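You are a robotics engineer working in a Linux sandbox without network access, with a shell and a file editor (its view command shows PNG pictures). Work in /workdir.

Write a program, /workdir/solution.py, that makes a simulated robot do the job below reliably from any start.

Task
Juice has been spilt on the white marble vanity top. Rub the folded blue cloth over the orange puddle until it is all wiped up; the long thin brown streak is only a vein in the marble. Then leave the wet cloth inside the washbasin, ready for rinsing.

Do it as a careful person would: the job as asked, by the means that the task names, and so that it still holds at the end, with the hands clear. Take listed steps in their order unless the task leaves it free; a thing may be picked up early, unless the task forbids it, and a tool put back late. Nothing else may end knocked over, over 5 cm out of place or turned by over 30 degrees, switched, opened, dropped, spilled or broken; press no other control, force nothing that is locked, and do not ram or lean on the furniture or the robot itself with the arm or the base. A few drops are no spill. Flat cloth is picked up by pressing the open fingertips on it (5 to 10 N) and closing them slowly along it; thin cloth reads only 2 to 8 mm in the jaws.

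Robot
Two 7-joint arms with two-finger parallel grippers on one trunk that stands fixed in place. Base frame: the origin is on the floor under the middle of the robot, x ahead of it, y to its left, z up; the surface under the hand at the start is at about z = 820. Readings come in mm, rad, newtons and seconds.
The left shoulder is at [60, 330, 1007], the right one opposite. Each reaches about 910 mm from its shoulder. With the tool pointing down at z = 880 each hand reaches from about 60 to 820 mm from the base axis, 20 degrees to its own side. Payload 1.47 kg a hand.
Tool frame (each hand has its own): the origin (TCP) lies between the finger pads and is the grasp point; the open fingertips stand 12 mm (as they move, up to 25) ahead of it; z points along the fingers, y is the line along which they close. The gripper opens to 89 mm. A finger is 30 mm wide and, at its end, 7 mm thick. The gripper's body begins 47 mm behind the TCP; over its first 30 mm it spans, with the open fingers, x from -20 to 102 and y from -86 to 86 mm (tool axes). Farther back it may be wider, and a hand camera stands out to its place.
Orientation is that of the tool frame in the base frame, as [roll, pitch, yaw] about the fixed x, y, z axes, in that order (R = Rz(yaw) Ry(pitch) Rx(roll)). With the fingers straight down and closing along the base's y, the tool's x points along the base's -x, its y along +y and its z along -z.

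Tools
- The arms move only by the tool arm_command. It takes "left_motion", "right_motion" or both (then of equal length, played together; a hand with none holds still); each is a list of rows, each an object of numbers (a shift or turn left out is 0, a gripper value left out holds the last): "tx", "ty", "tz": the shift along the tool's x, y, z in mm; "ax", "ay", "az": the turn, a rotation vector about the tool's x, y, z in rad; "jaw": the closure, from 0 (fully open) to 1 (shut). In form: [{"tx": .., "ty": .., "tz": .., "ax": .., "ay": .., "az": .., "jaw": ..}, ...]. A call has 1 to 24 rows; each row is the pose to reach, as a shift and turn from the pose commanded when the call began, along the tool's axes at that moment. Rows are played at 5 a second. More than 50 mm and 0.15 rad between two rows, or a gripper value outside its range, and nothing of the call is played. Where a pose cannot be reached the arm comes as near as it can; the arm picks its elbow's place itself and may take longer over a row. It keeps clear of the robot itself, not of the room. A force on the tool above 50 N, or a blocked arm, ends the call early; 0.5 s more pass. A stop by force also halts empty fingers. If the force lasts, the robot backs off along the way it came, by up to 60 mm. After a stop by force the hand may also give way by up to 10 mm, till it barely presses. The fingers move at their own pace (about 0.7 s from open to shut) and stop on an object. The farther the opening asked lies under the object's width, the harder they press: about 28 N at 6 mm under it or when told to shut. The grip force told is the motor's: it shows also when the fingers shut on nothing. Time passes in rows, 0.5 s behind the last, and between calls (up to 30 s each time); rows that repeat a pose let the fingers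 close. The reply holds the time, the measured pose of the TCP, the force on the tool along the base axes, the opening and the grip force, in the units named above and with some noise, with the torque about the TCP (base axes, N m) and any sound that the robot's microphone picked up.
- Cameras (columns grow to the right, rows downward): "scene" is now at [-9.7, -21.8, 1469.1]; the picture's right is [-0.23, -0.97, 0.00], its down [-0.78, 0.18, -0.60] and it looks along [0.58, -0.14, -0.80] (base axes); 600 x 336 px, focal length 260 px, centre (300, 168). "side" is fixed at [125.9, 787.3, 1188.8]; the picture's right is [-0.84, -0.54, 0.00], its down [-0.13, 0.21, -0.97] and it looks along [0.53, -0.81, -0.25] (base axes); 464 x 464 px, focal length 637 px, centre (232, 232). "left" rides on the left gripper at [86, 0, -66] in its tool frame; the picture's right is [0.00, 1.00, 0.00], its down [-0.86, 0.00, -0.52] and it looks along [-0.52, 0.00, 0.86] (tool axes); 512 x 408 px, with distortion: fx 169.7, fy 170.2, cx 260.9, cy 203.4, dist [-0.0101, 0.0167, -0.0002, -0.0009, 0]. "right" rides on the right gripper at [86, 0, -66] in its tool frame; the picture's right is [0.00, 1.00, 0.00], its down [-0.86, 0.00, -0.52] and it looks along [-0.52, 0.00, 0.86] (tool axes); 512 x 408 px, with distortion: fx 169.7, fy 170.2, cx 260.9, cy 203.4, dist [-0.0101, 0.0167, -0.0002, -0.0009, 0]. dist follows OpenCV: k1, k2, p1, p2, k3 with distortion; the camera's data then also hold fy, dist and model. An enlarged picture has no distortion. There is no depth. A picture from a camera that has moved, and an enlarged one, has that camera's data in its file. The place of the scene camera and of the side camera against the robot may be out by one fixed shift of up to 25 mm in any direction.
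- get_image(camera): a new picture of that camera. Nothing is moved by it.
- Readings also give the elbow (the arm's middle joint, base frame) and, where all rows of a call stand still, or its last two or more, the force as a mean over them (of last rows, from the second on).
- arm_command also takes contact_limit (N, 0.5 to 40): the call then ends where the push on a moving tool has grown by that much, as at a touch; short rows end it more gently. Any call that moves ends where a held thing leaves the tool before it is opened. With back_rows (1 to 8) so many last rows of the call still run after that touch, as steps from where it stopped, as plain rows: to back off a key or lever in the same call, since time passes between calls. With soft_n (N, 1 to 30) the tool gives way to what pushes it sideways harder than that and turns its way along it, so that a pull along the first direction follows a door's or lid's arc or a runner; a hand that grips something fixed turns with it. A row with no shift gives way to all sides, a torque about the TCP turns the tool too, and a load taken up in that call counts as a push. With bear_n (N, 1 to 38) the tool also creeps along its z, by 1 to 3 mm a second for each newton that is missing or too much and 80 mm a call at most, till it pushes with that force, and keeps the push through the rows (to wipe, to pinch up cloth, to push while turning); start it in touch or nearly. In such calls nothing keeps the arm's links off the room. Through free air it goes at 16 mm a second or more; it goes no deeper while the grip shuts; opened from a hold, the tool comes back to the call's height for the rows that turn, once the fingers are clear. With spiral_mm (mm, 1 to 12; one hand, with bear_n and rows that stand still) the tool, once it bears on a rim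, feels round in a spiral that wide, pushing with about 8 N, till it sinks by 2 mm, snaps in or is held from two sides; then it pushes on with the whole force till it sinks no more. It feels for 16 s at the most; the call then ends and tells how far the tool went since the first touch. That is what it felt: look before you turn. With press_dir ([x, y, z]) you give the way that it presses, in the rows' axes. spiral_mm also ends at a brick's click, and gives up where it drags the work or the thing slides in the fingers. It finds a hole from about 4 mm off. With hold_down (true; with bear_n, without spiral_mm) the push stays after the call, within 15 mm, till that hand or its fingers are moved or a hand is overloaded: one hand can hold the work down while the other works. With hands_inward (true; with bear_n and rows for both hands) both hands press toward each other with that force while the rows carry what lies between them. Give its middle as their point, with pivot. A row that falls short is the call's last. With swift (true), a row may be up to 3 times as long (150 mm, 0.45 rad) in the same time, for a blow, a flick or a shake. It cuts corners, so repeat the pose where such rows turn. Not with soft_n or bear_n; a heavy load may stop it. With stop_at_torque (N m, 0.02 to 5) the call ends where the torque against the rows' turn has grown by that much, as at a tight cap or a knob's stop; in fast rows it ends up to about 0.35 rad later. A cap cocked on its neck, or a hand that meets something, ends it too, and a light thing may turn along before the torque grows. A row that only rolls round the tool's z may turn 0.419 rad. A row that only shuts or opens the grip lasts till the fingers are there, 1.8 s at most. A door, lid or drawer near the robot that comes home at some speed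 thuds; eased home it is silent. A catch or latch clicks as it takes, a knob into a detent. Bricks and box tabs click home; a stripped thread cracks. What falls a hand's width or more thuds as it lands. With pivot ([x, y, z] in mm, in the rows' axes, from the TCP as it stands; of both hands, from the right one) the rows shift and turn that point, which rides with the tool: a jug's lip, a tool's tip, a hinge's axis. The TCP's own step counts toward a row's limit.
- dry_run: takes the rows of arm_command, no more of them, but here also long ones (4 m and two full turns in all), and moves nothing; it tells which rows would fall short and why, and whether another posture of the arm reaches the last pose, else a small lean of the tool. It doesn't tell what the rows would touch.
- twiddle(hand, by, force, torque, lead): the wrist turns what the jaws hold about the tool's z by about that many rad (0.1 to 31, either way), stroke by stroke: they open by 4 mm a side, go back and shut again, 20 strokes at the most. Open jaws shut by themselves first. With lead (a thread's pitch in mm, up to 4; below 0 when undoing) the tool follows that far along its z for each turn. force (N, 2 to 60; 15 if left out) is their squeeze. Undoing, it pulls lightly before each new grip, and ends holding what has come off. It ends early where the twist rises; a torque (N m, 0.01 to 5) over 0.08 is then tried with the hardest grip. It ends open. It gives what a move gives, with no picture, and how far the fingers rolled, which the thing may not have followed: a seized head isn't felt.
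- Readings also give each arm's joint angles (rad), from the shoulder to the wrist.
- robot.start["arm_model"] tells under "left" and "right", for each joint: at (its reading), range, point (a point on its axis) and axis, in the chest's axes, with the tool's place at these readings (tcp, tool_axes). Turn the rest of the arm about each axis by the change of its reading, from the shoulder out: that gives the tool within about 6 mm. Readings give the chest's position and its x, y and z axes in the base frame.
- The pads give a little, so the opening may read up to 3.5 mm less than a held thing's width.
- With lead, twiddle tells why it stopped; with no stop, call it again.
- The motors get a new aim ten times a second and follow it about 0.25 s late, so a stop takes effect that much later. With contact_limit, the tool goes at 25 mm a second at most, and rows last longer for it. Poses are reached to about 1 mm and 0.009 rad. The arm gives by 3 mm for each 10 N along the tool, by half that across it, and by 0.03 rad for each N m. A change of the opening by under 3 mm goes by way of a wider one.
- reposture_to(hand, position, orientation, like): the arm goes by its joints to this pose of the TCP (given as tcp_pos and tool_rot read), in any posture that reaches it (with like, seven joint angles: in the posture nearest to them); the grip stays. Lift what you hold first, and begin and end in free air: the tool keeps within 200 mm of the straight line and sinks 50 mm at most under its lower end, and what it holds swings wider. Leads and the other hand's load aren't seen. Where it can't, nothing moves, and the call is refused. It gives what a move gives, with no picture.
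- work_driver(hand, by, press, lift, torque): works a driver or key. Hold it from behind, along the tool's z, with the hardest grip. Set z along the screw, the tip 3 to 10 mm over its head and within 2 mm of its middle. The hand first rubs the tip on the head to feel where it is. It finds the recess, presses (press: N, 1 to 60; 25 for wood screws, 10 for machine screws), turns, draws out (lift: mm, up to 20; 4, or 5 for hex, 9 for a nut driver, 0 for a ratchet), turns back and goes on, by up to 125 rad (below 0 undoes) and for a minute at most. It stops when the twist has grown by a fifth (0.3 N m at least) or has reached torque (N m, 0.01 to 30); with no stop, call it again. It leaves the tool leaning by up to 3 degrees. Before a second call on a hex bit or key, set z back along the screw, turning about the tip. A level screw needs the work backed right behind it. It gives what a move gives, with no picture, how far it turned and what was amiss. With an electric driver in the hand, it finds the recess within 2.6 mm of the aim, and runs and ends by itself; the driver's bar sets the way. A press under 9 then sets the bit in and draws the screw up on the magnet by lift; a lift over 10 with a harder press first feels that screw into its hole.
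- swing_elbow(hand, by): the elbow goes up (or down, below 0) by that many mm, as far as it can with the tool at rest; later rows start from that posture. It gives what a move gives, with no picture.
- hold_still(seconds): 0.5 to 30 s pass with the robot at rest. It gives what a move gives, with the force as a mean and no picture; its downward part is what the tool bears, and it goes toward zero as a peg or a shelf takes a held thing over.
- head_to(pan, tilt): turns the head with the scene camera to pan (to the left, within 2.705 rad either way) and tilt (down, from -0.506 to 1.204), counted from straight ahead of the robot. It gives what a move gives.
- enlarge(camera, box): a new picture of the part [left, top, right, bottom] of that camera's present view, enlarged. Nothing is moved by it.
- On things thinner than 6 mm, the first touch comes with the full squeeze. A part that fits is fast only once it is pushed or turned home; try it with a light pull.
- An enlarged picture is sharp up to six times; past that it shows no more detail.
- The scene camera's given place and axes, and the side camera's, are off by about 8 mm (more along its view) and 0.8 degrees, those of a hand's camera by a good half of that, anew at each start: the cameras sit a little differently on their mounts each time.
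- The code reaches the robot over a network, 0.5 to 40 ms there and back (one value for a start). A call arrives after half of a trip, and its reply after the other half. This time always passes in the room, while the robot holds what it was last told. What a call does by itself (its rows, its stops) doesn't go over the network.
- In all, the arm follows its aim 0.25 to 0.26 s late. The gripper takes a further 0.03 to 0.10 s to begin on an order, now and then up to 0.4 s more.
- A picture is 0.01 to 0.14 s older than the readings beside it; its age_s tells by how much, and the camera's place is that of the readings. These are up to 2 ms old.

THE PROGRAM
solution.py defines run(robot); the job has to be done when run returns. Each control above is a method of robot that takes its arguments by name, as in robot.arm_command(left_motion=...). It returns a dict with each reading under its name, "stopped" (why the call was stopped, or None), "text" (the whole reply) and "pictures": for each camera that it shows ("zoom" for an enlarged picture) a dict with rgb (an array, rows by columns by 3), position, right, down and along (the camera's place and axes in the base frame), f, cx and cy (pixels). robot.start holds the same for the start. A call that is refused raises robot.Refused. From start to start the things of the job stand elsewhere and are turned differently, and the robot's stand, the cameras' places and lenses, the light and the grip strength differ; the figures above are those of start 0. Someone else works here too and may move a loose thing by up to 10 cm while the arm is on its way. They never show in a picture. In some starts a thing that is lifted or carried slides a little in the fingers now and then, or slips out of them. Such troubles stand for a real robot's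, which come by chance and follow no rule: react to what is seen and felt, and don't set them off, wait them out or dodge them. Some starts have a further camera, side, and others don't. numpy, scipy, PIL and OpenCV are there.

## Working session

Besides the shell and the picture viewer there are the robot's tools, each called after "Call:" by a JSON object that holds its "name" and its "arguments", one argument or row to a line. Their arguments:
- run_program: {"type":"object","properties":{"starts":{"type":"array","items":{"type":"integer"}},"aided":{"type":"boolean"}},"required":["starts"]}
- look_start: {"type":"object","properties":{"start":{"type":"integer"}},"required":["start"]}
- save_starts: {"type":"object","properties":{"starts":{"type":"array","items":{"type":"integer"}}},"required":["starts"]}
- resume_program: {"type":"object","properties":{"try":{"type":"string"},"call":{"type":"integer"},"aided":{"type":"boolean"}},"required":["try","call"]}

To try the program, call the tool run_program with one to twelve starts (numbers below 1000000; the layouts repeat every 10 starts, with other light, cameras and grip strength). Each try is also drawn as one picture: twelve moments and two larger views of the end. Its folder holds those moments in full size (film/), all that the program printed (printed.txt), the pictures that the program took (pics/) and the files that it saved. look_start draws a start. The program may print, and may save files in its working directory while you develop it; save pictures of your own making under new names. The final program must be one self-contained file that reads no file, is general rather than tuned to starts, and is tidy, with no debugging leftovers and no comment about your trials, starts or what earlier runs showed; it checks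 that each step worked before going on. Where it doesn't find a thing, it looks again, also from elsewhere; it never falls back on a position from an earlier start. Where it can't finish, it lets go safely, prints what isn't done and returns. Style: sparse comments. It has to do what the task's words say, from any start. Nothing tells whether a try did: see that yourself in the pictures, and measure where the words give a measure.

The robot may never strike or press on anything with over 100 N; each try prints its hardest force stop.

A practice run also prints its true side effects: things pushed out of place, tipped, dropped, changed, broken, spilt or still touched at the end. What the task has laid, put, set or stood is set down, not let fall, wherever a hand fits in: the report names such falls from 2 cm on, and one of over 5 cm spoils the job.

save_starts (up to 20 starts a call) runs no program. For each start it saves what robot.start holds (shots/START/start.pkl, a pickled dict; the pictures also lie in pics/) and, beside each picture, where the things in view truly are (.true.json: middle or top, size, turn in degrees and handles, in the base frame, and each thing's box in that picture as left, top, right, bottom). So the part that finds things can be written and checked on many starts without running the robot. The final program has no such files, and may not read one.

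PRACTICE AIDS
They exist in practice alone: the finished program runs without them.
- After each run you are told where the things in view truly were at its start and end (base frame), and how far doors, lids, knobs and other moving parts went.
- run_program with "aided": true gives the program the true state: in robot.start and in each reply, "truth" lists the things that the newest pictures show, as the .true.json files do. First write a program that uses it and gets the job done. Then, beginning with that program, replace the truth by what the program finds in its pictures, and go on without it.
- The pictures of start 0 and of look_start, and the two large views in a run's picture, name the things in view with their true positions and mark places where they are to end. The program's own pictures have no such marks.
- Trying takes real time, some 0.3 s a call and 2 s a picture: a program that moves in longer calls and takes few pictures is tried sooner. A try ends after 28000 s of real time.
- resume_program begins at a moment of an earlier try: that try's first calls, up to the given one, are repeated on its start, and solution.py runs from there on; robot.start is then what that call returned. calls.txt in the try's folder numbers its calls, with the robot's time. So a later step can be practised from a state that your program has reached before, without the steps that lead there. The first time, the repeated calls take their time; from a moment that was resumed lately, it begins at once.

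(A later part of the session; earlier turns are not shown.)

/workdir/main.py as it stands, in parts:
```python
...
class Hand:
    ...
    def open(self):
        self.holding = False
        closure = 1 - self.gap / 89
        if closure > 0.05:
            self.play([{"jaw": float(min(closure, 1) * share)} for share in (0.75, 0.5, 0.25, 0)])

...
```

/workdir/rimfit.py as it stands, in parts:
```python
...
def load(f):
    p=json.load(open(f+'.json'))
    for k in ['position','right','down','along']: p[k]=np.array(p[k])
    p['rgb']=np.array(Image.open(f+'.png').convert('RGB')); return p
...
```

View /workdir/my/a.png

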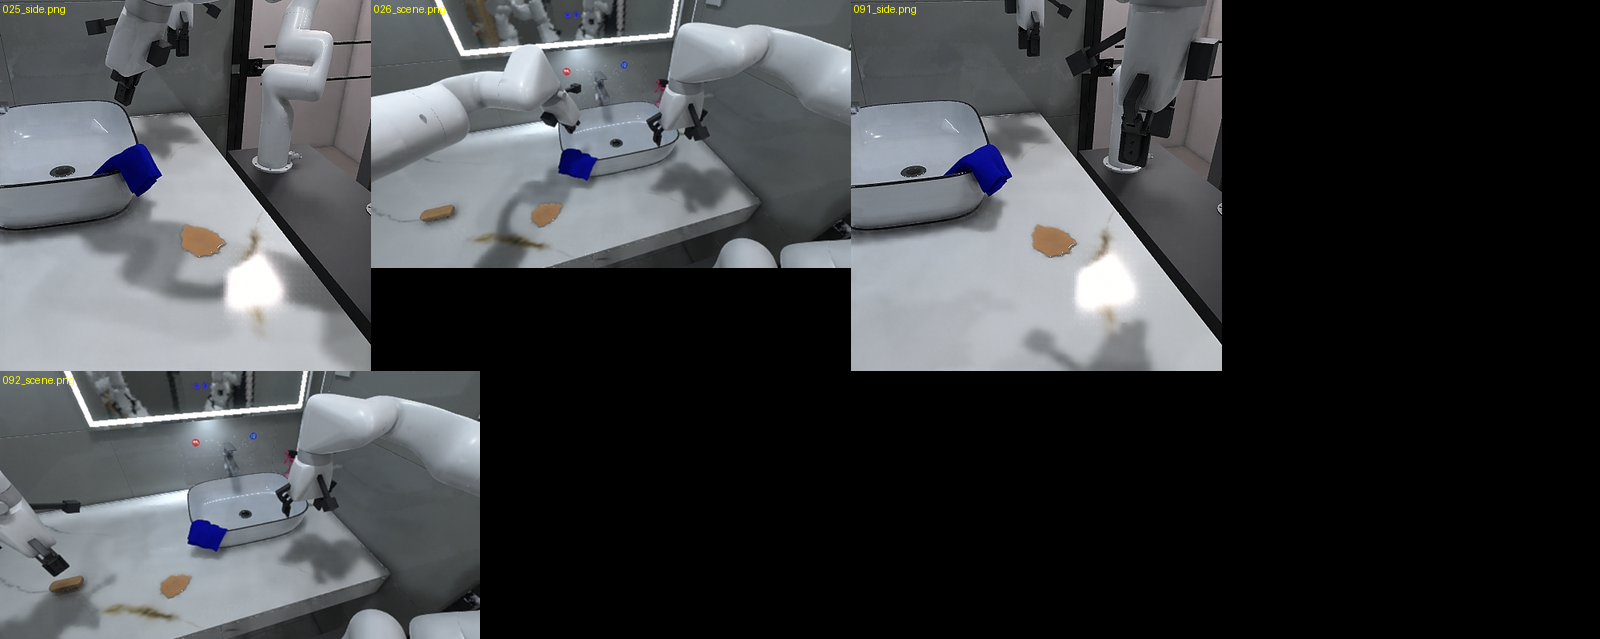

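```bash
cd /workdir && cat main.py
```

```text
"""Wipe the juice off the vanity top with the cloth, then leave the cloth in the basin."""
import cv2
import numpy as np
from scipy import ndimage as ndi
from scipy.signal import fftconvolve
from scipy.spatial.transform import Rotation

TOP_Z = 820.0
RIM_HALF = np.array([185.0, 250.0])
RIM_RISE, FLOOR_RISE, TAP_RISE = 125.0, 18.0, 310.0
CLOTH_RISE = 12.0
CARRY_Z = TOP_Z + RIM_RISE + 145

TOOL_LENGTH, WRIST_OFFSET, WRIST_REACH = 247.0, 76.0, 625.0
PINCH_N, RUB_N = 8.0, 9.0
EMPTY_GAP, FIRM_GAP = 1.5, 7.0
JUICE_REDNESS = 0.42
HULL = np.array(
    [(x, y, -47) for x in (-20, 20) for y in (-86, -43, 0, 43, 86)]
    + [(x, y, z) for x in (-40, 40) for y in (-50, 0, 50) for z in (-80, -130)]
    + [(x, y, z) for x in (70, 104) for y in (-20, 20) for z in (-47, -85)], float)

CELL = 2.5
GRID = np.stack(np.meshgrid(np.arange(120.0, 980.0, CELL), np.arange(-680.0, 780.0, CELL), indexing="ij"), -1)


class Stuck(Exception):
    """The job cannot go on."""


class Slipped(Exception):
    """The cloth is no longer between the fingers."""


# ---- geometry ----

def unit(angle):
    return np.array([np.cos(angle), np.sin(angle)])


def wrap(angle):
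    return (angle + np.pi) % (2 * np.pi) - np.pi


def at_height(xy, z):
    xy = np.asarray(xy, float)
    return np.concatenate([xy, np.broadcast_to(z, xy.shape[:-1])[..., None]], -1)


def attitude(heading, lean):
    """Fingers down, the camera's side toward heading, the fingertips swung that way by lean."""
    return Rotation.from_euler("xyz", [np.pi, -lean, heading])


def cell_value(layer, xy):
    index = np.rint((np.asarray(xy) - GRID[0, 0]) / CELL).astype(int)
    index = np.clip(index, 0, np.array(GRID.shape[:2]) - 1)
    return layer[index[..., 0], index[..., 1]]


def distance_to(mask):
    if not mask.any():
        return np.full(mask.shape, 1e4)
    return ndi.distance_transform_edt(~mask) * CELL


def blobs(mask, min_area):
    """Connected patches of at least min_area (mm2), the largest first."""
    labels, _ = ndi.label(mask)
    areas = np.bincount(labels.ravel()) * CELL ** 2
    return [labels == k for k in np.argsort(-areas) if k and areas[k] >= min_area]


def union(masks):
    return np.any([np.zeros(GRID.shape[:2], bool), *masks], axis=0)


def zigzag(points, heading):
    """Strokes across and then along heading that cover the points, from and to their middle."""
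    axes = np.array([unit(heading), unit(heading + np.pi / 2)])
    local = points @ axes.T
    middle = (local.min(0) + local.max(0)) / 2
    half = np.maximum(np.ptp(local, axis=0) / 2, 30)
    path = [(0, 0)]
    for axis in (0, 1):
        lanes = np.linspace(-0.8, 0.8, int(half[axis] / 20) + 2)
        for k, lane in enumerate(lanes):
            path += [np.roll((lane, end * (-1) ** k), axis) for end in (-1, 1)]
    return (middle + np.array(path + [(0, 0)]) * half) @ axes


def subdivide(path, step):
    legs = [np.linspace(a, b, int(np.linalg.norm(b - a) / step) + 2)[1:] for a, b in zip(path, path[1:])]
    return np.concatenate(legs)


def in_calls(rows):
    return np.array_split(rows, (len(rows) - 1) // 24 + 1)


class Basin:
    """A vessel basin whose dark rim is a rounded rectangle, with the tap behind it."""

    def __init__(self, centre, yaw):
        self.centre = np.asarray(centre, float)
        self.axes = np.array([unit(yaw), unit(yaw + np.pi / 2)])

    def local(self, xy):
        return (np.asarray(xy) - self.centre) @ self.axes.T

    def radius(self, xy):
        """0 at the drain, 1 on the rim."""
        return ((self.local(xy) / RIM_HALF) ** 4).sum(-1) ** 0.25

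    def covers(self, xy):
        return self.radius(xy) < 1.03

    def ground(self, xy):
        bowl = np.interp(self.radius(xy), [0, 0.6, 0.8, 0.97], [FLOOR_RISE, FLOOR_RISE + 6, 55, RIM_RISE])
        return TOP_Z + bowl * self.covers(xy)

    def tap(self, xy):
        local = self.local(xy)
        return (local[..., 0] > 0.45 * RIM_HALF[0]) & (abs(local[..., 1]) < 50)

    def hides(self, eye):
        """The cells that the basin's wall hides from a camera at eye."""
        ground = self.ground(GRID)
        share = np.clip((TOP_Z + RIM_RISE - ground) / np.maximum(eye[2] - ground, 1), 0, 1)
        return self.covers(GRID) != self.covers(GRID + (eye[:2] - GRID) * share[..., None])


# ---- vision ----

def project(pic, points):
    """Pixel coordinates of base-frame points, and whether they fall in the picture."""
    offset = points - pic["position"]
    depth = np.maximum(offset @ pic["along"], 1e-3)
    x, y = (np.clip(offset @ pic[axis] / depth, -3, 3) for axis in ("right", "down"))
    k1, k2, p1, p2, k3 = pic.get("dist", np.zeros(5))
    r2 = x * x + y * y
    gain = 1 + r2 * (k1 + r2 * (k2 + r2 * k3))
    u = pic["cx"] + pic["f"] * (x * gain + 2 * p1 * x * y + p2 * (r2 + 2 * x * x))
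    v = pic["cy"] + pic.get("fy", pic["f"]) * (y * gain + 2 * p2 * x * y + p1 * (r2 + 2 * y * y))
    rows, cols = pic["rgb"].shape[:2]
    return u, v, (depth > 1) & (r2 < 4.5) & (u >= 0) & (u <= cols - 1) & (v >= 0) & (v <= rows - 1)


def top_view(pic, z, layer):
    """A layer of the picture resampled on GRID at height z, and the cells that it reaches."""
    u, v, seen = project(pic, at_height(GRID, z))
    view = cv2.remap(layer.astype(np.float32), u.astype(np.float32), v.astype(np.float32), cv2.INTER_LINEAR)
    view[~seen] = 0
    return view, seen


def is_blue(rgb):
    rgb = rgb.astype(np.float32)
    return rgb[..., 2] > 1.7 * rgb[..., :2].max(-1) + 12


def find_basin(pics):
    """Match the rim's outline against the thin dark lines in the pictures."""
    lines = np.zeros(GRID.shape[:2], np.float32)
    for pic in pics:
        grey = cv2.GaussianBlur(pic["rgb"].astype(np.float32).mean(-1), (0, 0), 0.7)
        around = cv2.morphologyEx(grey, cv2.MORPH_CLOSE, np.ones((9, 9)))
        dark = np.clip(((around - grey) / (around + 20) - 0.06) / 0.2, 0, 1) * (around > 50)
        lines = np.maximum(lines, top_view(pic, TOP_Z + RIM_RISE, dark)[0])
    lines = ndi.gaussian_filter(ndi.maximum_filter(lines, 5), 1.5)
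    span = np.arange(-120, 121) * CELL
    patch = np.stack(np.meshgrid(span, span, indexing="ij"), -1)
    best, basin = 0.38, None
    for yaw in np.radians(np.arange(-45, 46, 3)):
        radius = Basin((0, 0), yaw).radius(patch)
        ring, inner = abs(radius - 1) < 0.012, abs(radius - 0.88) < 0.03
        score = fftconvolve(lines, ring / ring.sum() - inner / inner.sum(), mode="same")
        if score.max() > best:
            best, basin = score.max(), Basin(GRID.reshape(-1, 2)[score.argmax()], yaw)
    dbg('basin', best, basin and basin.centre, basin and basin.axes[0])  #DBG
    return basin


def find_cloth(pic, basin):
    """The cells under the cloth, on the top or in the basin, with gaps behind the fingers filled."""
    view, _ = top_view(pic, basin.ground(GRID) + CLOTH_RISE, is_blue(pic["rgb"]))
    parts = blobs((view > 0.5) & ~basin.hides(pic["position"]), 300)
    if not parts or parts[0].sum() * CELL ** 2 < 2500:
        return None
    near = distance_to(parts[0]) < 60
    cells = np.argwhere(union(part for part in parts if (part & near).any()))
    cloth = np.zeros(GRID.shape[:2], np.uint8)
    cv2.fillConvexPoly(cloth, cv2.convexHull(cells[:, ::-1].astype(np.int32)), 1)
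    return cloth > 0


class Marble:
    """The colours of the vanity top in one picture, balanced against its own white."""

    def __init__(self, pic, basin):
        view, seen = top_view(pic, TOP_Z, pic["rgb"])
        view = cv2.GaussianBlur(view, (0, 0), 0.7)
        seen = ndi.binary_erosion(seen, iterations=2) & ~basin.covers(GRID) & ~basin.hides(pic["position"])
        grey = view.mean(-1)
        pale = view[seen & (np.ptp(view, axis=-1) < 0.3 * grey) & (grey > 40)]
        white = np.median(pale[pale.sum(1) >= np.median(pale.sum(1))], axis=0) if len(pale) else 255
        r, g, b = np.moveaxis(view / white, -1, 0)
        glare = ndi.binary_opening((b > 1.25) | (view.min(-1) > 250), iterations=3)
        self.seen = seen & ndi.binary_erosion((r > 0.3) & ~is_blue(view) & ~glare, iterations=2)
        self.orange = (r - b) / (r + b + 0.05) * self.seen
        self.redness = (r - g) / np.maximum(r - b, 0.02)

    def patches(self):
        """Strongly orange patches with their breadth; the vein is thinner and yellower."""
        for blob in blobs(ndi.binary_opening(self.orange > 0.17, iterations=2), 800):
            blob = ndi.binary_fill_holes(blob)
            breadth = 2 * distance_to(~blob).max()
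            if breadth > 24 and np.median(self.redness[blob]) > JUICE_REDNESS:
                yield blob, breadth

    def puddle(self):
        """The broad, roundish patch that is wholly in view; a wooden brush is narrow and long."""
        for blob, breadth in self.patches():
            length = max(cv2.minAreaRect(GRID[blob].astype(np.float32))[1])
            in_view = self.seen[ndi.binary_dilation(blob, iterations=2)].mean() > 0.97
            if in_view and breadth > 55 and length < 1.7 * breadth:
                return blob
        return None

    def stains(self):
        """Whatever has the juice's hue, down to specks and thin films."""
        return union(blob for blob in blobs(self.orange > 0.05, 12) if np.median(self.redness[blob]) > JUICE_REDNESS)


# ---- robot ----

class Hand:
    def __init__(self, robot, readings, name):
        self.robot, self.readings, self.name = robot, readings, name
        model = readings["arm_model"][name]
        self.shoulder = np.add(readings["chest position"], model["point"][0])
        self.side = np.sign(self.shoulder[1])
        self.roll_sign = -np.sign(np.dot(model["axis"][6], model["tool_axes"][2]))
        self.holding = False

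    @property
    def pos(self):
        return np.array(self.readings[self.name + "_tcp_pos"], float)

    @property
    def rot(self):
        return Rotation.from_euler("xyz", self.readings[self.name + "_tool_rot"])

    @property
    def gap(self):
        return self.readings[self.name + "_finger_gap"]

    def angles(self):
        x = self.rot.apply([1, 0, 0])
        return np.arctan2(x[1], x[0]), np.arcsin(x[2])

    def bearing(self, xy):
        """The heading that points away from the shoulder."""
        return np.arctan2(xy[1] - self.shoulder[1], xy[0] - self.shoulder[0])

    def reaches(self, pos, heading, lean):
        along = attitude(heading, lean).apply([0, 0, 1])
        span = pos - TOOL_LENGTH * along - self.shoulder
        axial = span @ along
        return np.hypot(axial, np.linalg.norm(span - axial * along) - WRIST_OFFSET) <= WRIST_REACH

    def least_lean(self, pos, heading, most=0.7):
        return next((a for a in np.arange(0, most, 0.04) if self.reaches(pos, heading, a)), None)

    def picture(self):
        return self.robot.get_image(camera=self.name)["pictures"][self.name]

    def play(self, rows, **options):
        reply = self.robot.arm_command(**{self.name + "_motion": rows}, **options)
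        self.readings.update(reply)
        dbg('  play', len(rows), list(options), self.readings['clock'], self.pos, np.degrees(self.angles()).round(), 'F', self.readings[self.name + '_force'], 'gap', self.gap, 'elbow', self.readings[self.name + '_elbow'], 'j', self.readings[self.name + '_joint angles'][3::3], reply['stopped'])  #DBG
        if self.holding and (reply["stopped"] or self.gap < FIRM_GAP):
            self.check_hold()
        return reply["stopped"]

    def check_hold(self):
        self.readings.update(self.robot.hold_still(seconds=0.5))
        pic = self.picture()
        between = [(x, 0, z) for x in (0, 15, 25) for z in (0, 10, 20)]
        u, v, _ = project(pic, self.pos + self.rot.apply(between))
        dbg('  hold?', self.gap, is_blue(pic["rgb"])[v.astype(int), u.astype(int)].mean())  #DBG
        if self.gap < EMPTY_GAP or not is_blue(pic["rgb"])[v.astype(int), u.astype(int)].any():
            self.holding = False
            raise Slipped

    def row(self, pos, rot):
        back = self.rot.inv()
        values = [*back.apply(pos - self.pos), *(back * rot).as_rotvec()]
        return dict(zip(("tx", "ty", "tz", "ax", "ay", "az"), map(float, values)))

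    def line_to(self, pos, heading, lean, step):
        """Poses (x, y, z, heading, lean) on a straight way, turning so that the wrist joint stays in range."""
        now = np.r_[self.pos, self.angles()]
        goal = np.r_[pos, now[3], now[4] if lean is None else lean]
        if heading is not None:
            roll = self.readings[self.name + "_joint angles"][6]
            turns = wrap(heading - now[3]) + 2 * np.pi * np.array([0, -1, 1])
            goal[3] += turns[np.argmin(abs(roll + self.roll_sign * turns))]
        count = int(max(np.linalg.norm((goal - now)[:3]) / step, np.hypot(*(goal - now)[3:]) / 0.12)) + 1
        return np.linspace(now, goal, count + 1)[1:]

    def move(self, pos, heading=None, lean=None, step=35.0):
        for _ in range(4):
            stopped = None
            for part in in_calls(self.line_to(pos, heading, lean, step)):
                stopped = self.play([self.row(p[:3], attitude(*p[3:])) for p in part])
                if stopped:
                    break
            if stopped and ("force" in stopped or "block" in stopped):
                raise Stuck(f"the {self.name} arm met something on its way")
            if np.linalg.norm(self.pos - pos) < 15:
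                return
        raise Stuck(f"the {self.name} hand does not reach {np.round(pos)}")

    def touch_down(self, lowest, force):
        """Sink until something pushes back with force; False if nothing does above lowest."""
        while self.pos[2] > lowest + 3:
            depths = np.arange(5.0, min(self.pos[2] - lowest, 115) + 5, 5)
            before = self.pos[2]
            if self.play([self.row(self.pos - [0, 0, d], self.rot) for d in depths], contact_limit=force):
                return True
            if self.pos[2] > before - 1:
                break
        return False

    def bear(self, rows, force):
        down = self.rot.inv().apply([0, 0, -1])
        return self.play(rows, bear_n=force, press_dir=[float(c) for c in down])

    def pinch(self, force):
        self.bear([{"tz": 0.0}] * 4, force)
        self.bear([{"jaw": k / 10} for k in range(1, 11)] + [{"jaw": 1.0}] * 2, force)

    def rub(self, path, force):
        points = subdivide(np.vstack([self.pos[:2], path]), 22)
        for part in in_calls(points):
            if self.bear([self.row(np.r_[p, self.pos[2]], self.rot) for p in part], force):
                return

    def open(self):
        self.holding = False
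        closure = 1 - self.gap / 89
        if closure > 0.05:
            self.play([{"jaw": float(min(closure, 1) * share)} for share in (0.75, 0.5, 0.25, 0)])

    def back_out(self, height=CARRY_Z):
        """Draw back along the fingers up to height, and toward the shoulder if reach asks for it."""
        along = self.rot.apply([0, 0, 1])
        rise = height - self.pos[2]
        if rise > 10:
            pos = self.pos + along * rise / along[2]
            while not self.reaches(pos, *self.angles()):
                pos[:2] -= 5 * unit(self.bearing(pos))
            self.move(pos, step=25)

    def park(self):
        self.back_out()
        self.move(self.shoulder * [0, 1, 0] + [370, -20 * self.side, CARRY_Z + 25], lean=0)


# ---- the job ----

class Job:
    def __init__(self, robot):
        self.robot = robot
        readings = dict(robot.start)
        self.hands = [Hand(robot, readings, name) for name in ("left", "right")]
        self.hand = None
        self.basin = self.puddle = None
        self.things = union([])
        self.rubbed = self.wiped = self.laid = False

    def take(self, hand):
        """Make hand the working one, with the other out of its way."""
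        if hand is not self.hand:
            next(other for other in self.hands if other is not hand).park()
            self.hand = hand

    def views(self):
        """Pictures from the hands where they are, then from other places, then from the head."""
        hands = sorted(self.hands, key=lambda hand: hand is not self.hand)
        for hand in hands:
            hand.back_out()
            yield hand.picture()
        for hand in hands:
            self.take(hand)
            for x, y in ((480, 180), (450, 380), (330, 230)):
                hand.move([x, y * hand.side, CARRY_Z + 10], 0.0, 0.45)
                yield hand.picture()
        self.hand.park()
        for pan in (0.0, 0.5, -0.5):
            self.robot.head_to(pan=pan, tilt=0.85)
            yield self.robot.get_image(camera="scene")["pictures"]["scene"]

    def survey(self):
        pics = [self.robot.start["pictures"][hand.name] for hand in self.hands]
        self.take(self.hands[0])
        pics.append(self.hands[1].picture())
        more = self.views()
        while True:
            self.basin = self.basin or find_basin(pics)
            for pic in pics if self.basin else []:
                marble = Marble(pic, self.basin)
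                self.puddle = marble.puddle()
                if self.puddle is not None:
                    self.note_things(marble)
                    dbg('puddle', GRID[self.puddle].mean(0), 'things', self.things.sum())  #DBG
                    return
            pics.append(next(more, None))
            if pics[-1] is None:
                raise Stuck("the puddle was not found" if self.basin else "the basin was not found")

    def note_things(self, marble):
        """Keep track of the loose wooden things that the hand and the cloth must not push."""
        found = union(blob for blob, _ in marble.patches() if not (blob & self.puddle).any())
        self.things = found | (self.things & ~marble.seen)

    def skyline(self):
        """The height that the hand's body has to stay above, with a margin to the sides."""
        height = np.maximum(self.basin.ground(GRID), TOP_Z + 45 * self.things)
        height[self.basin.tap(GRID)] = TOP_Z + TAP_RISE
        return ndi.maximum_filter(height, 15)

    @staticmethod
    def fits(skyline, pos, heading, lean):
        body = pos + attitude(heading, lean).apply(HULL)
        return bool((body[:, 2] > cell_value(skyline, body[:, :2]) + 5).all())

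    def locate_cloth(self):
        for pic in self.views():
            cloth = find_cloth(pic, self.basin)
            if cloth is not None:
                return cloth
        raise Stuck("the cloth was not found")

    def plan_pinch(self, cloth, hands):
        """The hand and pose nearest to the cloth's middle that are in reach and clear of everything."""
        skyline, middle = self.skyline(), GRID[cloth].mean(0)
        edge = np.radians(cv2.minAreaRect(GRID[cloth].astype(np.float32))[2])
        inner, to_things = distance_to(~cloth), distance_to(self.things)
        spots = np.vstack([middle, GRID[::4, ::4][inner[::4, ::4] > min(25, inner.max() / 2)]])
        options = []
        for hand in hands:
            for k in range(16):
                heading = wrap(edge + k * np.pi / 8)
                turn = abs(wrap(heading - hand.bearing(middle)))
                if turn < 1.8:
                    extra = 15 * turn + 15 * (k % 4 > 0) + 40 * (hand is not self.hand)
                    options += [(np.linalg.norm(spot - middle) + extra, hand, spot, heading) for spot in spots]
        for _, hand, spot, heading in sorted(options, key=lambda option: option[0]):
            sweep = spot + np.outer(np.linspace(-48, 48, 5), unit(heading + np.pi / 2))
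            ground = self.basin.ground(sweep)
            pos = np.r_[spot, ground.max() + 20]
            if np.ptp(ground) > 20 or cell_value(to_things, sweep).min() < 25:
                continue
            lean = hand.least_lean(pos + [0, 0, 70], heading, most=0.45)
            if lean is not None and self.fits(skyline, pos, heading, lean):
                return hand, pos, heading, lean
        raise Stuck("no hand can get at the cloth")

    def approach_cloth(self, hands):
        """Come down on the cloth in stages, looking at each whether it still lies there."""
        cloth = self.locate_cloth()
        for _ in range(6):
            hand, pos, heading, lean = self.plan_pinch(cloth, hands)
            dbg('plan', hand.name, pos.round(), np.degrees([heading, lean]).round(), 'cloth', GRID[cloth].mean(0).round(), cloth.sum() * CELL ** 2)  #DBG
            self.take(hand)
            along = attitude(heading, lean).apply([0, 0, 1])
            high = pos + along * (max(TOP_Z + RIM_RISE + 60, pos[2] + 100) - pos[2]) / along[2]
            hand.open()
            hand.move(np.r_[hand.pos[:2], max(hand.pos[2], high[2])])
            hand.move(high, heading, max(lean, hand.least_lean(high, heading) or 0))
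            planned = GRID[cloth].mean(0)
            for stage, slack in (("high", 12), ("low", 25), ("touch", 35)):
                if stage == "low":
                    hand.move(pos + [0, 0, 55], heading, lean, step=20)
                elif stage == "touch" and not hand.touch_down(TOP_Z + 5, 4):
                    raise Stuck("nothing was felt under the fingers")
                seen = find_cloth(hand.picture(), self.basin)
                dbg(' ', stage, None if seen is None else (GRID[seen].mean(0).round(), seen.sum() * CELL ** 2))  #DBG
                if seen is None or np.linalg.norm(GRID[seen].mean(0) - planned) > slack:
                    break
            else:
                return
            if stage != "high":
                hand.move(high, step=25)
                seen = find_cloth(hand.picture(), self.basin)
            cloth = self.locate_cloth() if seen is None else seen
        raise Stuck("the hand could not be placed on the cloth")

    def pick_up(self, hands):
        for attempt in range(4):
            self.approach_cloth(hands)
            hand = self.hand
            hand.pinch(PINCH_N + min(attempt, 2))
            if hand.gap > (FIRM_GAP if attempt < 2 else EMPTY_GAP):
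                hand.holding = True
                return
            hand.open()
        raise Stuck("the cloth could not be pinched up")

    def lookouts(self):
        """Poses that show the spill's place beside the held cloth, those over bare marble first."""
        hand, middle = self.hand, GRID[self.puddle].mean(0)
        room = distance_to(self.things | self.basin.covers(GRID))
        poses = []
        for angle in np.radians([20, 35, 90, 5, 75, 50]):
            heading = hand.side * (angle - np.pi / 2)
            pos = np.r_[middle + 235 * unit(hand.side * angle) - 65 * unit(heading), TOP_Z + 230]
            if hand.reaches(pos, heading, 0):
                poses.append((pos, heading))
        return sorted(poses, key=lambda pose: -min(cell_value(room, pose[0][:2]), 130))

    def inspect(self):
        """A sharp look at the spill's place."""
        hand, zone = self.hand, distance_to(self.puddle) < 70
        hand.back_out(TOP_Z + 200)
        for pos, heading in self.lookouts():
            hand.move(pos, heading, 0, step=30)
            pic = hand.picture()
            self.note_things(Marble(pic, self.basin))
            u, v, seen = project(pic, at_height(GRID[zone], TOP_Z))
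            box = [int(f(c[seen])) for f in (np.min, np.max) for c in (u, v)]
            marble = Marble(self.robot.enlarge(camera=hand.name, box=box)["pictures"]["zoom"], self.basin)
            dbg('inspect', box, marble.seen[self.puddle].mean().round(2), marble.seen[zone].mean().round(2), 'things', self.things.sum(), 'orange max/mean', marble.orange[self.puddle].max().round(3), marble.orange[self.puddle].mean().round(3), [(int(x.sum() * 6.25), float(np.median(marble.redness[x]).round(2))) for x in blobs(marble.orange > 0.05, 12)][:8])  #DBG
            if marble.seen[self.puddle].mean() > 0.98 and marble.seen[zone].mean() > 0.8:
                return marble
        raise Stuck("the spill's place cannot be seen")

    def juice_left(self):
        marble = self.inspect()
        if not self.rubbed:
            closer = marble.puddle()
            self.puddle = self.puddle if closer is None else closer
            return self.puddle
        return marble.stains() & (distance_to(self.puddle) < 110) & (distance_to(self.things) > 15)

    def plan_rubbing(self, juice):
        """Strokes that enter from the side away from the basin and stand off from all that is near."""
        hand, skyline, middle = self.hand, self.skyline(), GRID[juice].mean(0)
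        away = self.basin.axes[1] * np.sign(self.basin.local(middle)[1])
        entry = middle + away * (((GRID[juice] - middle) @ away).max() + 50)
        to_things, to_basin = distance_to(self.things), distance_to(self.basin.covers(GRID))
        for standoff in (90, 110, 130, 150):
            crowded = (to_things < 95) | (to_basin < standoff)
            nearest_free = GRID[tuple(ndi.distance_transform_edt(crowded, return_indices=True)[1])]
            for heading in hand.bearing(middle) + hand.side * np.array([0.8, 0.5, 1.1, 1.4, 0.1, -0.4, -0.9]):
                strokes = subdivide(np.vstack([entry, zigzag(GRID[juice], heading)]), 17)
                path = cell_value(nearest_free, np.vstack([entry, strokes]))
                if all(self.fits(skyline, np.r_[p, TOP_Z + 35], heading, 0) for p in path):
                    dbg('rub', standoff, np.degrees(heading).round(), len(path))  #DBG
                    return path, heading
        raise Stuck("there is no room for the hand at the puddle")

    def rub_over(self, juice):
        hand = self.hand
        path, heading = self.plan_rubbing(juice)
        hand.move(np.r_[path[0], TOP_Z + 190], heading, 0, step=30)
        hand.move(np.r_[path[0], TOP_Z + 70], step=15)
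        if not hand.touch_down(TOP_Z + 10, 5):
            raise Stuck("the top was not felt under the cloth")
        hand.bear([{"tz": 0.0}] * 4, RUB_N)
        hand.rub(path[1:], RUB_N)
        self.rubbed = True

    def wipe(self):
        juice = self.juice_left()
        for _ in range(5):
            if not juice.any():
                break
            dbg('juice', juice.sum() * CELL ** 2, GRID[juice].mean(0))  #DBG
            self.rub_over(juice)
            juice = self.juice_left()
        self.wiped = not juice.any()

    def plan_laying(self):
        """A pose on the basin's floor, as near to the drain as reach, rim and tap allow."""
        hand, skyline = self.hand, self.skyline()
        heading = hand.bearing(self.basin.centre)
        for short in (20, 30, 40, 55, 70):
            pos = np.r_[self.basin.centre - short * unit(heading), TOP_Z + FLOOR_RISE + 35]
            for lean in np.arange(0.3, 0.67, 0.04):
                if hand.reaches(pos, heading, lean) and self.fits(skyline, pos, heading, lean):
                    return pos, heading, lean
        return None

    def set_down(self):
        hand = self.hand
        if not hand.touch_down(TOP_Z + 10, 4):
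            raise Stuck("nothing was felt under the cloth")
        hand.open()
        hand.back_out()

    def lay_in_basin(self, pos, heading, lean):
        hand = self.hand
        dbg('lay', pos.round(), np.degrees([heading, lean]).round())  #DBG
        along = attitude(heading, lean).apply([0, 0, 1])
        hand.back_out()
        hand.move(pos + along * (CARRY_Z - pos[2]) / along[2], heading, lean, step=30)
        hand.move(pos - along * 70, step=15)
        hand.move(pos + [0, 0, 25], step=8)
        self.set_down()

    def cloth_in_basin(self):
        radius = self.basin.radius(GRID[self.locate_cloth()])
        dbg('in basin', radius.mean().round(2), radius.max().round(2))  #DBG
        return radius.max() < 0.95 and radius.mean() < 0.65

    def work(self):
        self.survey()
        hands = self.hands
        for _ in range(6):
            try:
                self.pick_up(hands)
                self.laid = False
                if not self.wiped:
                    self.wipe()
                plan = self.plan_laying()
                if plan is None:
                    self.hand.move(np.r_[GRID[self.puddle].mean(0), TOP_Z + 90], lean=0, step=20)
                    self.set_down()
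                    hands = [hand for hand in self.hands if hand is not self.hand]
                    continue
                self.lay_in_basin(*plan)
            except Slipped:
                dbg('SLIP', self.hand.readings['text'])  #DBG
                print("The cloth slipped out of the fingers; looking for it.")
                self.hand.open()
                self.laid = self.cloth_in_basin()
                continue
            self.laid = self.cloth_in_basin()
            if self.laid:
                return

    def finish(self):
        """Put down what is still held, and take the hand away."""
        hand = self.hand
        if hand is None:
            return
        if hand.holding:
            hand.holding = False
            hand.touch_down(TOP_Z + 10, 4)
        hand.open()
        hand.park()


def run(robot):
    job = Job(robot)
    for step in (job.work, job.finish):
        try:
            step()
        except (Stuck, robot.Refused) as reason:
            print(f"Had to stop: {reason}.")
    dbg_pics(robot)  #DBG
    if not job.wiped:
        print("Not done: the juice is not all wiped up.")
    if not job.laid:
        print("Not done: the cloth is not in the basin.")
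    if job.wiped and job.laid:
        print("Done: the juice is wiped up and the cloth lies in the basin.")
def dbg(*a):  #DBG
    with open('dbg.txt', 'a') as f: print(*a, file=f)  #DBG
def dbg_pics(robot):  #DBG
    for c in ('side', 'scene'):  #DBG
        try: robot.get_image(camera=c)  #DBG
        except robot.Refused: pass  #DBG
```

```bash
cd /workdir && cat harness.py mk.py log.sh; ls runs
```

```text
SCEN = %s
_key = lambda r: tuple(r.start['left_tcp_pos'])
_run = run
def run(robot):
    sc = SCEN[_key(robot)]; dbg('SCENARIO', sc); print(sc)
    done = []
    def drop(hand):
        done.append(1); hand.holding = False
        hand.play([{'jaw': 0.0}] * 3)
        if hand.pos[2] < 900: hand.move(hand.pos + [0, 0, 60], step=20)
        hand.play([{'jaw': 1.0}] * 2); hand.holding = True
        dbg_pics(robot); hand.check_hold()
    if sc[0] == 'half':
        o = Job.plan_rubbing
        def pr(self, juice):
            path, h = o(self, juice)
            if not done:
                done.append(1); m = GRID[juice].mean(0); path = np.array([m + d for d in sc[1]], float)
            return path, h
        Job.plan_rubbing = pr
    if sc[0] == 'inspect':
        o = Job.rub_over
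        def f(self, j):
            if not done: drop(self.hand)
            o(self, j)
        Job.rub_over = f
    if sc[0] == 'rub':
        o = Hand.rub
        def f(self, path, force):
            if not done: o(self, path[:5], force); drop(self)
            o(self, path, force)
        Hand.rub = f
    if sc[0] == 'carry':
        o = Job.lay_in_basin
        Job.wipe = lambda self: setattr(self, 'wiped', True)
        def f(self, pos, heading, lean):
            if not done:
                self.hand.back_out()
                self.hand.move(np.r_[self.basin.centre + sc[1], sc[2]], heading, lean * sc[3], step=30); drop(self.hand)
            o(self, pos, heading, lean)
        Job.lay_in_basin = f
    _run(robot)
import pickle,sys
sc=eval(sys.argv[1])
d={tuple(pickle.load(open(f'shots/{i}/start.pkl','rb'))['left_tcp_pos']):v for i,v in sc.items()}
open('solution.py','w').write(open('main.py').read()+open('harness.py').read()%repr(d))
for d in "$@"; do echo "== $d"; grep -vE '^  (play|hold)' $d/dbg.txt | grep -vE '^(left|right|chest|head)' | sed 's/np.float64//g;s/array//g' | cut -c1-170; done
002_start0
003_start0
004_start0
005_start0
005_start2
005_start9
006_start1
006_start3
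006_start4
006_start5
006_start6
006_start7
006_start8
006_start9
007_start10
007_start11
007_start12
007_start13
007_start14
007_start15
```

```bash
cd /workdir && cat runs/007_start10/dbg.txt | cut -c1-330; cat runs/007_start10/printed.txt; python - <<'E'
import pickle, numpy as np
np.set_printoptions(precision=2, suppress=True, linewidth=200)
for i in range(20):
    s=pickle.load(open(f'shots/{i}/start.pkl','rb'))
    print(i, 'R', np.array(s['right_tcp_pos']), np.array(s['right_tool_rot']), 'el', np.array(s['right_elbow']), np.array(s['right_joint angles']))
for i in range(20):
    s=pickle.load(open(f'shots/{i}/start.pkl','rb'))
    print(i, 'L', np.array(s['left_tcp_pos']), np.array(s['left_tool_rot']), 'el', np.array(s['left_elbow']), np.array(s['left_joint angles']))
print(s['arm_model']['right'])
E
```

```text
SCENARIO ('half', [(0, 110), (0, 85), (0, 110)])
  play 3 [] 1.2 [ 431.1 -167.4 1090. ] [180.  -0.] F [-0.3, -0.2, 0.1] gap 88.5 elbow [86.3, -415.3, 1290.2] j [1.937, -2.463] None
  play 5 [] 3.6 [ 384.2 -278.9 1109.6] [-180.   -0.] F [-0.3, 0.1, 0.3] gap 88.5 elbow [28.1, -491.3, 1256.5] j [2.077, -2.531] stopped in row 5 (right hand): the arm was blocked (forearm on something outside); the commanded pose is now the measured one
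('half', [(0, 110), (0, 85), (0, 110)])
Had to stop: the right arm met something on its way.
Not done: the juice is not all wiped up.
Not done: the cloth is not in the basin.
0 R [ 374.1 -116.5 1109.2] [3.14 0.   3.14] el [  42.1 -379.8 1300.4] [ 0.96 -0.34 -0.29  1.96 -0.09  1.51 -2.45]
1 R [ 360.2 -153.6 1123.9] [-3.14  0.   -3.14] el [  42.6 -421.6 1291. ] [ 1.13 -0.47 -0.43  1.99 -0.19  1.59 -2.41]
2 R [ 379.4  -97.5 1067.9] [-3.14  0.   -3.14] el [  46.  -359.9 1303.3] [ 0.8  -0.29 -0.14  2.04 -0.04  1.38 -2.48]
3 R [ 374.5 -115.  1114.8] [-3.14  0.   -3.14] el [  46.  -380.7 1301.5] [ 0.96 -0.33 -0.29  1.94 -0.09  1.52 -2.45]
4 R [ 426.4 -179.5 1033.1] [-3.14  0.   -3.14] el [  86.8 -435.  1282.3] [ 1.43 -0.47 -0.86  2.12 -0.36  1.35 -2.44]
5 R [ 440.8 -141.2 1064.9] [3.14 0.   3.14] el [  92.6 -387.3 1298.7] [ 1.44 -0.3  -0.85  1.95 -0.22  1.4  -2.49]
6 R [ 423.5 -187.  1045.9] [3.14 0.   3.14] el [  84.3 -447.2 1278.9] [ 1.44 -0.51 -0.85  2.1  -0.38  1.4  -2.42]
7 R [ 422.5 -188.6 1024.2] [3.14 0.   3.14] el [  81.6 -446.4 1281.1] [ 1.42 -0.5  -0.86  2.17 -0.38  1.34 -2.43]
8 R [ 365.2 -141.3 1095.3] [3.14 0.   3.14] el [  37.6 -407.4 1293.8] [ 1.02 -0.43 -0.36  2.06 -0.15  1.49 -2.44]
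9 R [ 411.3 -212.  1032.9] [3.14 0.   3.14] el [  72.9 -470.9 1268.9] [ 1.39 -0.6  -0.83  2.19 -0.44  1.4  -2.41]
10 R [ 431.2 -167.5 1021.6] [3.14 0.   3.14] el [  89.4 -420.6 1288.9] [ 1.44 -0.41 -0.88  2.13 -0.33  1.3  -2.44]
11 R [ 370.6 -126.4 1101.7] [3.14 0.   3.14] el [  39.4 -390.4 1297.6] [ 0.99 -0.38 -0.32  2.01 -0.12  1.49 -2.44]
12 R [ 368.7 -131.5 1088.7] [-3.14  0.    3.14] el [  43.3 -403.3 1295.3] [ 1.04 -0.41 -0.37  2.06 -0.14  1.46 -2.43]
13 R [ 442.7 -134.8 1061.4] [3.14 0.   3.14] el [  78.6 -353.2 1302.6] [ 1.07 -0.2  -0.54  1.95 -0.1   1.36 -2.58]
14 R [ 434.2 -160.4 1066.6] [ 3.14  0.   -3.14] el [  90.9 -408.8 1290.8] [ 1.45 -0.38 -0.85  1.99 -0.29  1.42 -2.46]
15 R [ 355.6 -164.2 1102.5] [3.14 0.   3.14] el [  32.  -436.  1283.3] [ 1.12 -0.53 -0.44  2.09 -0.21  1.54 -2.4 ]
16 R [ 365.4 -141.2 1123.9] [-3.14  0.    3.14] el [  43.6 -407.1 1291.4] [ 1.09 -0.43 -0.4   1.97 -0.16  1.57 -2.42]
17 R [ 362.9 -147.4 1122.7] [3.14 0.   3.14] el [  40.4 -416.6 1293.8] [ 1.11 -0.45 -0.42  1.98 -0.18  1.57 -2.41]
18 R [ 383.8  -76.9 1073.2] [-3.14  0.   -3.14] el [  51.4 -344.7 1302.3] [ 0.74 -0.23 -0.07  1.98 -0.02  1.39 -2.46]
19 R [ 405.6 -223.  1028.7] [3.14 0.   3.14] el [  67.  -483.5 1264.7] [ 1.36 -0.65 -0.82  2.23 -0.46  1.41 -2.4 ]
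0 L [ 544.8  354.  1033.3] [3.14 0.   3.14] el [ 141.5  214.5 1269.8] [-1.8  -0.47  1.49  1.8   0.48  1.4   2.72]
1 L [ 402.5  228.5 1085. ] [-3.14  0.   -3.14] el [   7.7  386.8 1295.6] [ 0.63 -0.43 -0.27  2.1  -0.11  1.46 -2.74]
2 L [ 348.2  179.1 1124.5] [-3.14  0.   -3.14] el [  21.6  437.1 1280.8] [ 1.06 -0.55 -0.39  2.05 -0.2   1.61 -2.44]
3 L [ 429.4  172.9 1022.2] [3.14 0.   3.14] el [  72.5  403.6 1294.6] [ 1.25 -0.36 -0.73  2.15 -0.25  1.28 -2.52]
4 L [ 405.5  222.9 1099.6] [-3.14  0.   -3.14] el [  13.2  381.8 1296.6] [ 0.63 -0.4  -0.26  2.04 -0.1   1.49 -2.74]
5 L [ 418.   198.7 1068.1] [-3.14  0.    3.14] el [  88.9  465.5 1266.3] [ 1.49 -0.59 -0.85  2.06 -0.43  1.5  -2.38]
6 L [ 366.7  137.6 1118.8] [ 3.14  0.   -3.14] el [  39.4  401.  1297.8] [ 1.04 -0.41 -0.37  1.97 -0.14  1.55 -2.44]
7 L [ 413.3  208.2 1046.6] [3.14 0.   3.14] el [  50.4  441.5 1283.8] [ 1.2  -0.5  -0.7   2.16 -0.32  1.39 -2.52]
8 L [ 345.9  183.5 1104.8] [-3.14  0.   -3.14] el [  19.4  445.9 1275.2] [ 1.06 -0.58 -0.41  2.12 -0.22  1.57 -2.42]
9 L [ 373.5  117.2 1110.7] [3.14 0.   3.14] el [  41.4  376.6 1297.3] [ 0.91 -0.34 -0.25  1.96 -0.08  1.51 -2.46]
10 L [ 422.9  188.4 1050.9] [-3.14  0.   -3.14] el [  33.9  367.3 1298. ] [ 0.68 -0.32 -0.26  2.11 -0.08  1.34 -2.69]
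11 L [ 351.5  172.6 1112.8] [3.14 0.   3.14] el [   2.4  403.3 1292. ] [ 0.76 -0.49 -0.19  2.08 -0.09  1.55 -2.55]
12 L [ 354.6  165.9 1101.9] [-3.14  0.    3.14] el [  27.7  430.2 1284.8] [ 1.07 -0.52 -0.41  2.09 -0.2   1.54 -2.42]
13 L [ 433.5  162.  1047.4] [ 3.14  0.   -3.14] el [  66.7  378.6 1300.8] [ 1.05 -0.28 -0.55  2.06 -0.15  1.33 -2.58]
14 L [ 350.4  174.7 1096.2] [-3.14  0.    3.14] el [  23.3  441.5 1279.2] [ 1.09 -0.56 -0.43  2.13 -0.22  1.53 -2.41]
15 L [ 347.2  181.3 1109.6] [-3.14  0.   -3.14] el [  19.1  440.3 1280. ] [ 1.06 -0.57 -0.41  2.1  -0.21  1.57 -2.43]
16 L [ 352.3  170.8 1117.2] [-3.14  0.   -3.14] el [  25.5  431.9 1287. ] [ 1.06 -0.53 -0.4   2.05 -0.2   1.58 -2.43]
17 L [ 360.3  153.6 1112. ] [3.14 0.   3.14] el [  34.3  418.2 1290.5] [ 1.06 -0.47 -0.39  2.03 -0.17  1.55 -2.43]
18 L [ 424.3  266.4 1023.2] [ 3.14  0.   -3.14] el [  52.5  474.4 1267.8] [ 1.23 -0.6  -0.84  2.22 -0.44  1.38 -2.56]
19 L [ 431.3  168.1 1028.9] [ 3.14  0.   -3.14] el [  48.8  353.6 1304.5] [ 0.69 -0.26 -0.25  2.12 -0.07  1.27 -2.67]
{'at': [1.36275, -0.6456, -0.81961, 2.22721, -0.46304, 1.40743, -2.40471], 'range': [[-3.05433, 3.05433], [-2.02458, 2.05949], [-3.05433, 3.05433], [-0.05236, 3.15905], [-3.05433, 3.05433], [-1.65806, 3.10669], [-3.05433, 3.05433]], 'point': [[60.0, -330.0, 0.0], [60.0, -330.0, 0.0], [23.6, -502.5, 234.0], [67.1, -482.4, 255.6], [349.1, -273.6, 268.5], [349.1, -273.6, 268.5], [405.5, -222.7, 171.5]], 'axis': [[0.0, 0.0, 1.0], [-0.9784, 0.2065, 0.0], [-0.1242, -0.5887, 0.7988], [-0.5472, 0.7122, 0.4397], [0.7315, 0.6623, -0.1623], [-0.6713, 0.7412, -0.0011], [0.001, -0.0005, -1.0]], 'slides': [False, False, False, False, False, False, False], 'tcp': [405.7, -222.7, 21.7], 'tool_axes': [[-1.0, 0.0009, -0.001], [0.0009, 1.0, -0.0005], [0.001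, -0.0005, -1.0]]}
```

```bash
cd /workdir && ls runs/007_start10 runs/007_start10/pics runs/007_start10/film; cat shots/10/pics/000_scene.true.json | head -c 3000
```

```text
runs/007_start10:
calls.txt
dbg.txt
film
film.png
pics
printed.txt
solution.py

runs/007_start10/film:
00_0s.png
01_0s.png
02_0s.png
03_4s.png
04_4s.png
05_4s.png
06_4s.png
07_4s.png
08_4s.png
09_4s.png
10_4s.png
11_4s.png

runs/007_start10/pics:
000_left.json
000_left.png
000_right.json
000_right.png
000_scene.json
000_scene.png
000_side.json
000_side.png
003_side.json
003_side.png
004_scene.json
004_scene.png
{"time_s": 0.0, "things": [{"name": "microfibre cloth", "centre": [695.0, 254.0, 827.0], "corners": [[786.0, 165.0, 829.0], [787.0, 348.0, 830.0], [599.0, 346.0, 822.0], [608.0, 161.0, 822.0]], "top_z": 844.0, "box": [234, 127, 296, 162]}, {"name": "basin bowl", "top": [740.0, -190.0, 838.0], "size": [260.0, 180.0], "yaw": -90.0}, {"name": "right vanity drawer", "centre": [416.0, -279.0, 732.0], "handles": [[307.0, -279.0, 694.0]], "moves": "slides", "axis": [-1.0, 0.0, 0.0], "now": 0.0, "shut_open": [0.0, 300.0], "box": [316, 259, 570, 314]}, {"name": "middle vanity drawer", "centre": [417.0, 260.0, 733.0], "handles": [[307.0, 260.0, 694.0]], "moves": "slides", "axis": [-1.0, 0.0, 0.0], "now": 0.0, "shut_open": [0.0, 300.0], "box": [146, 231, 318, 276]}]}
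```

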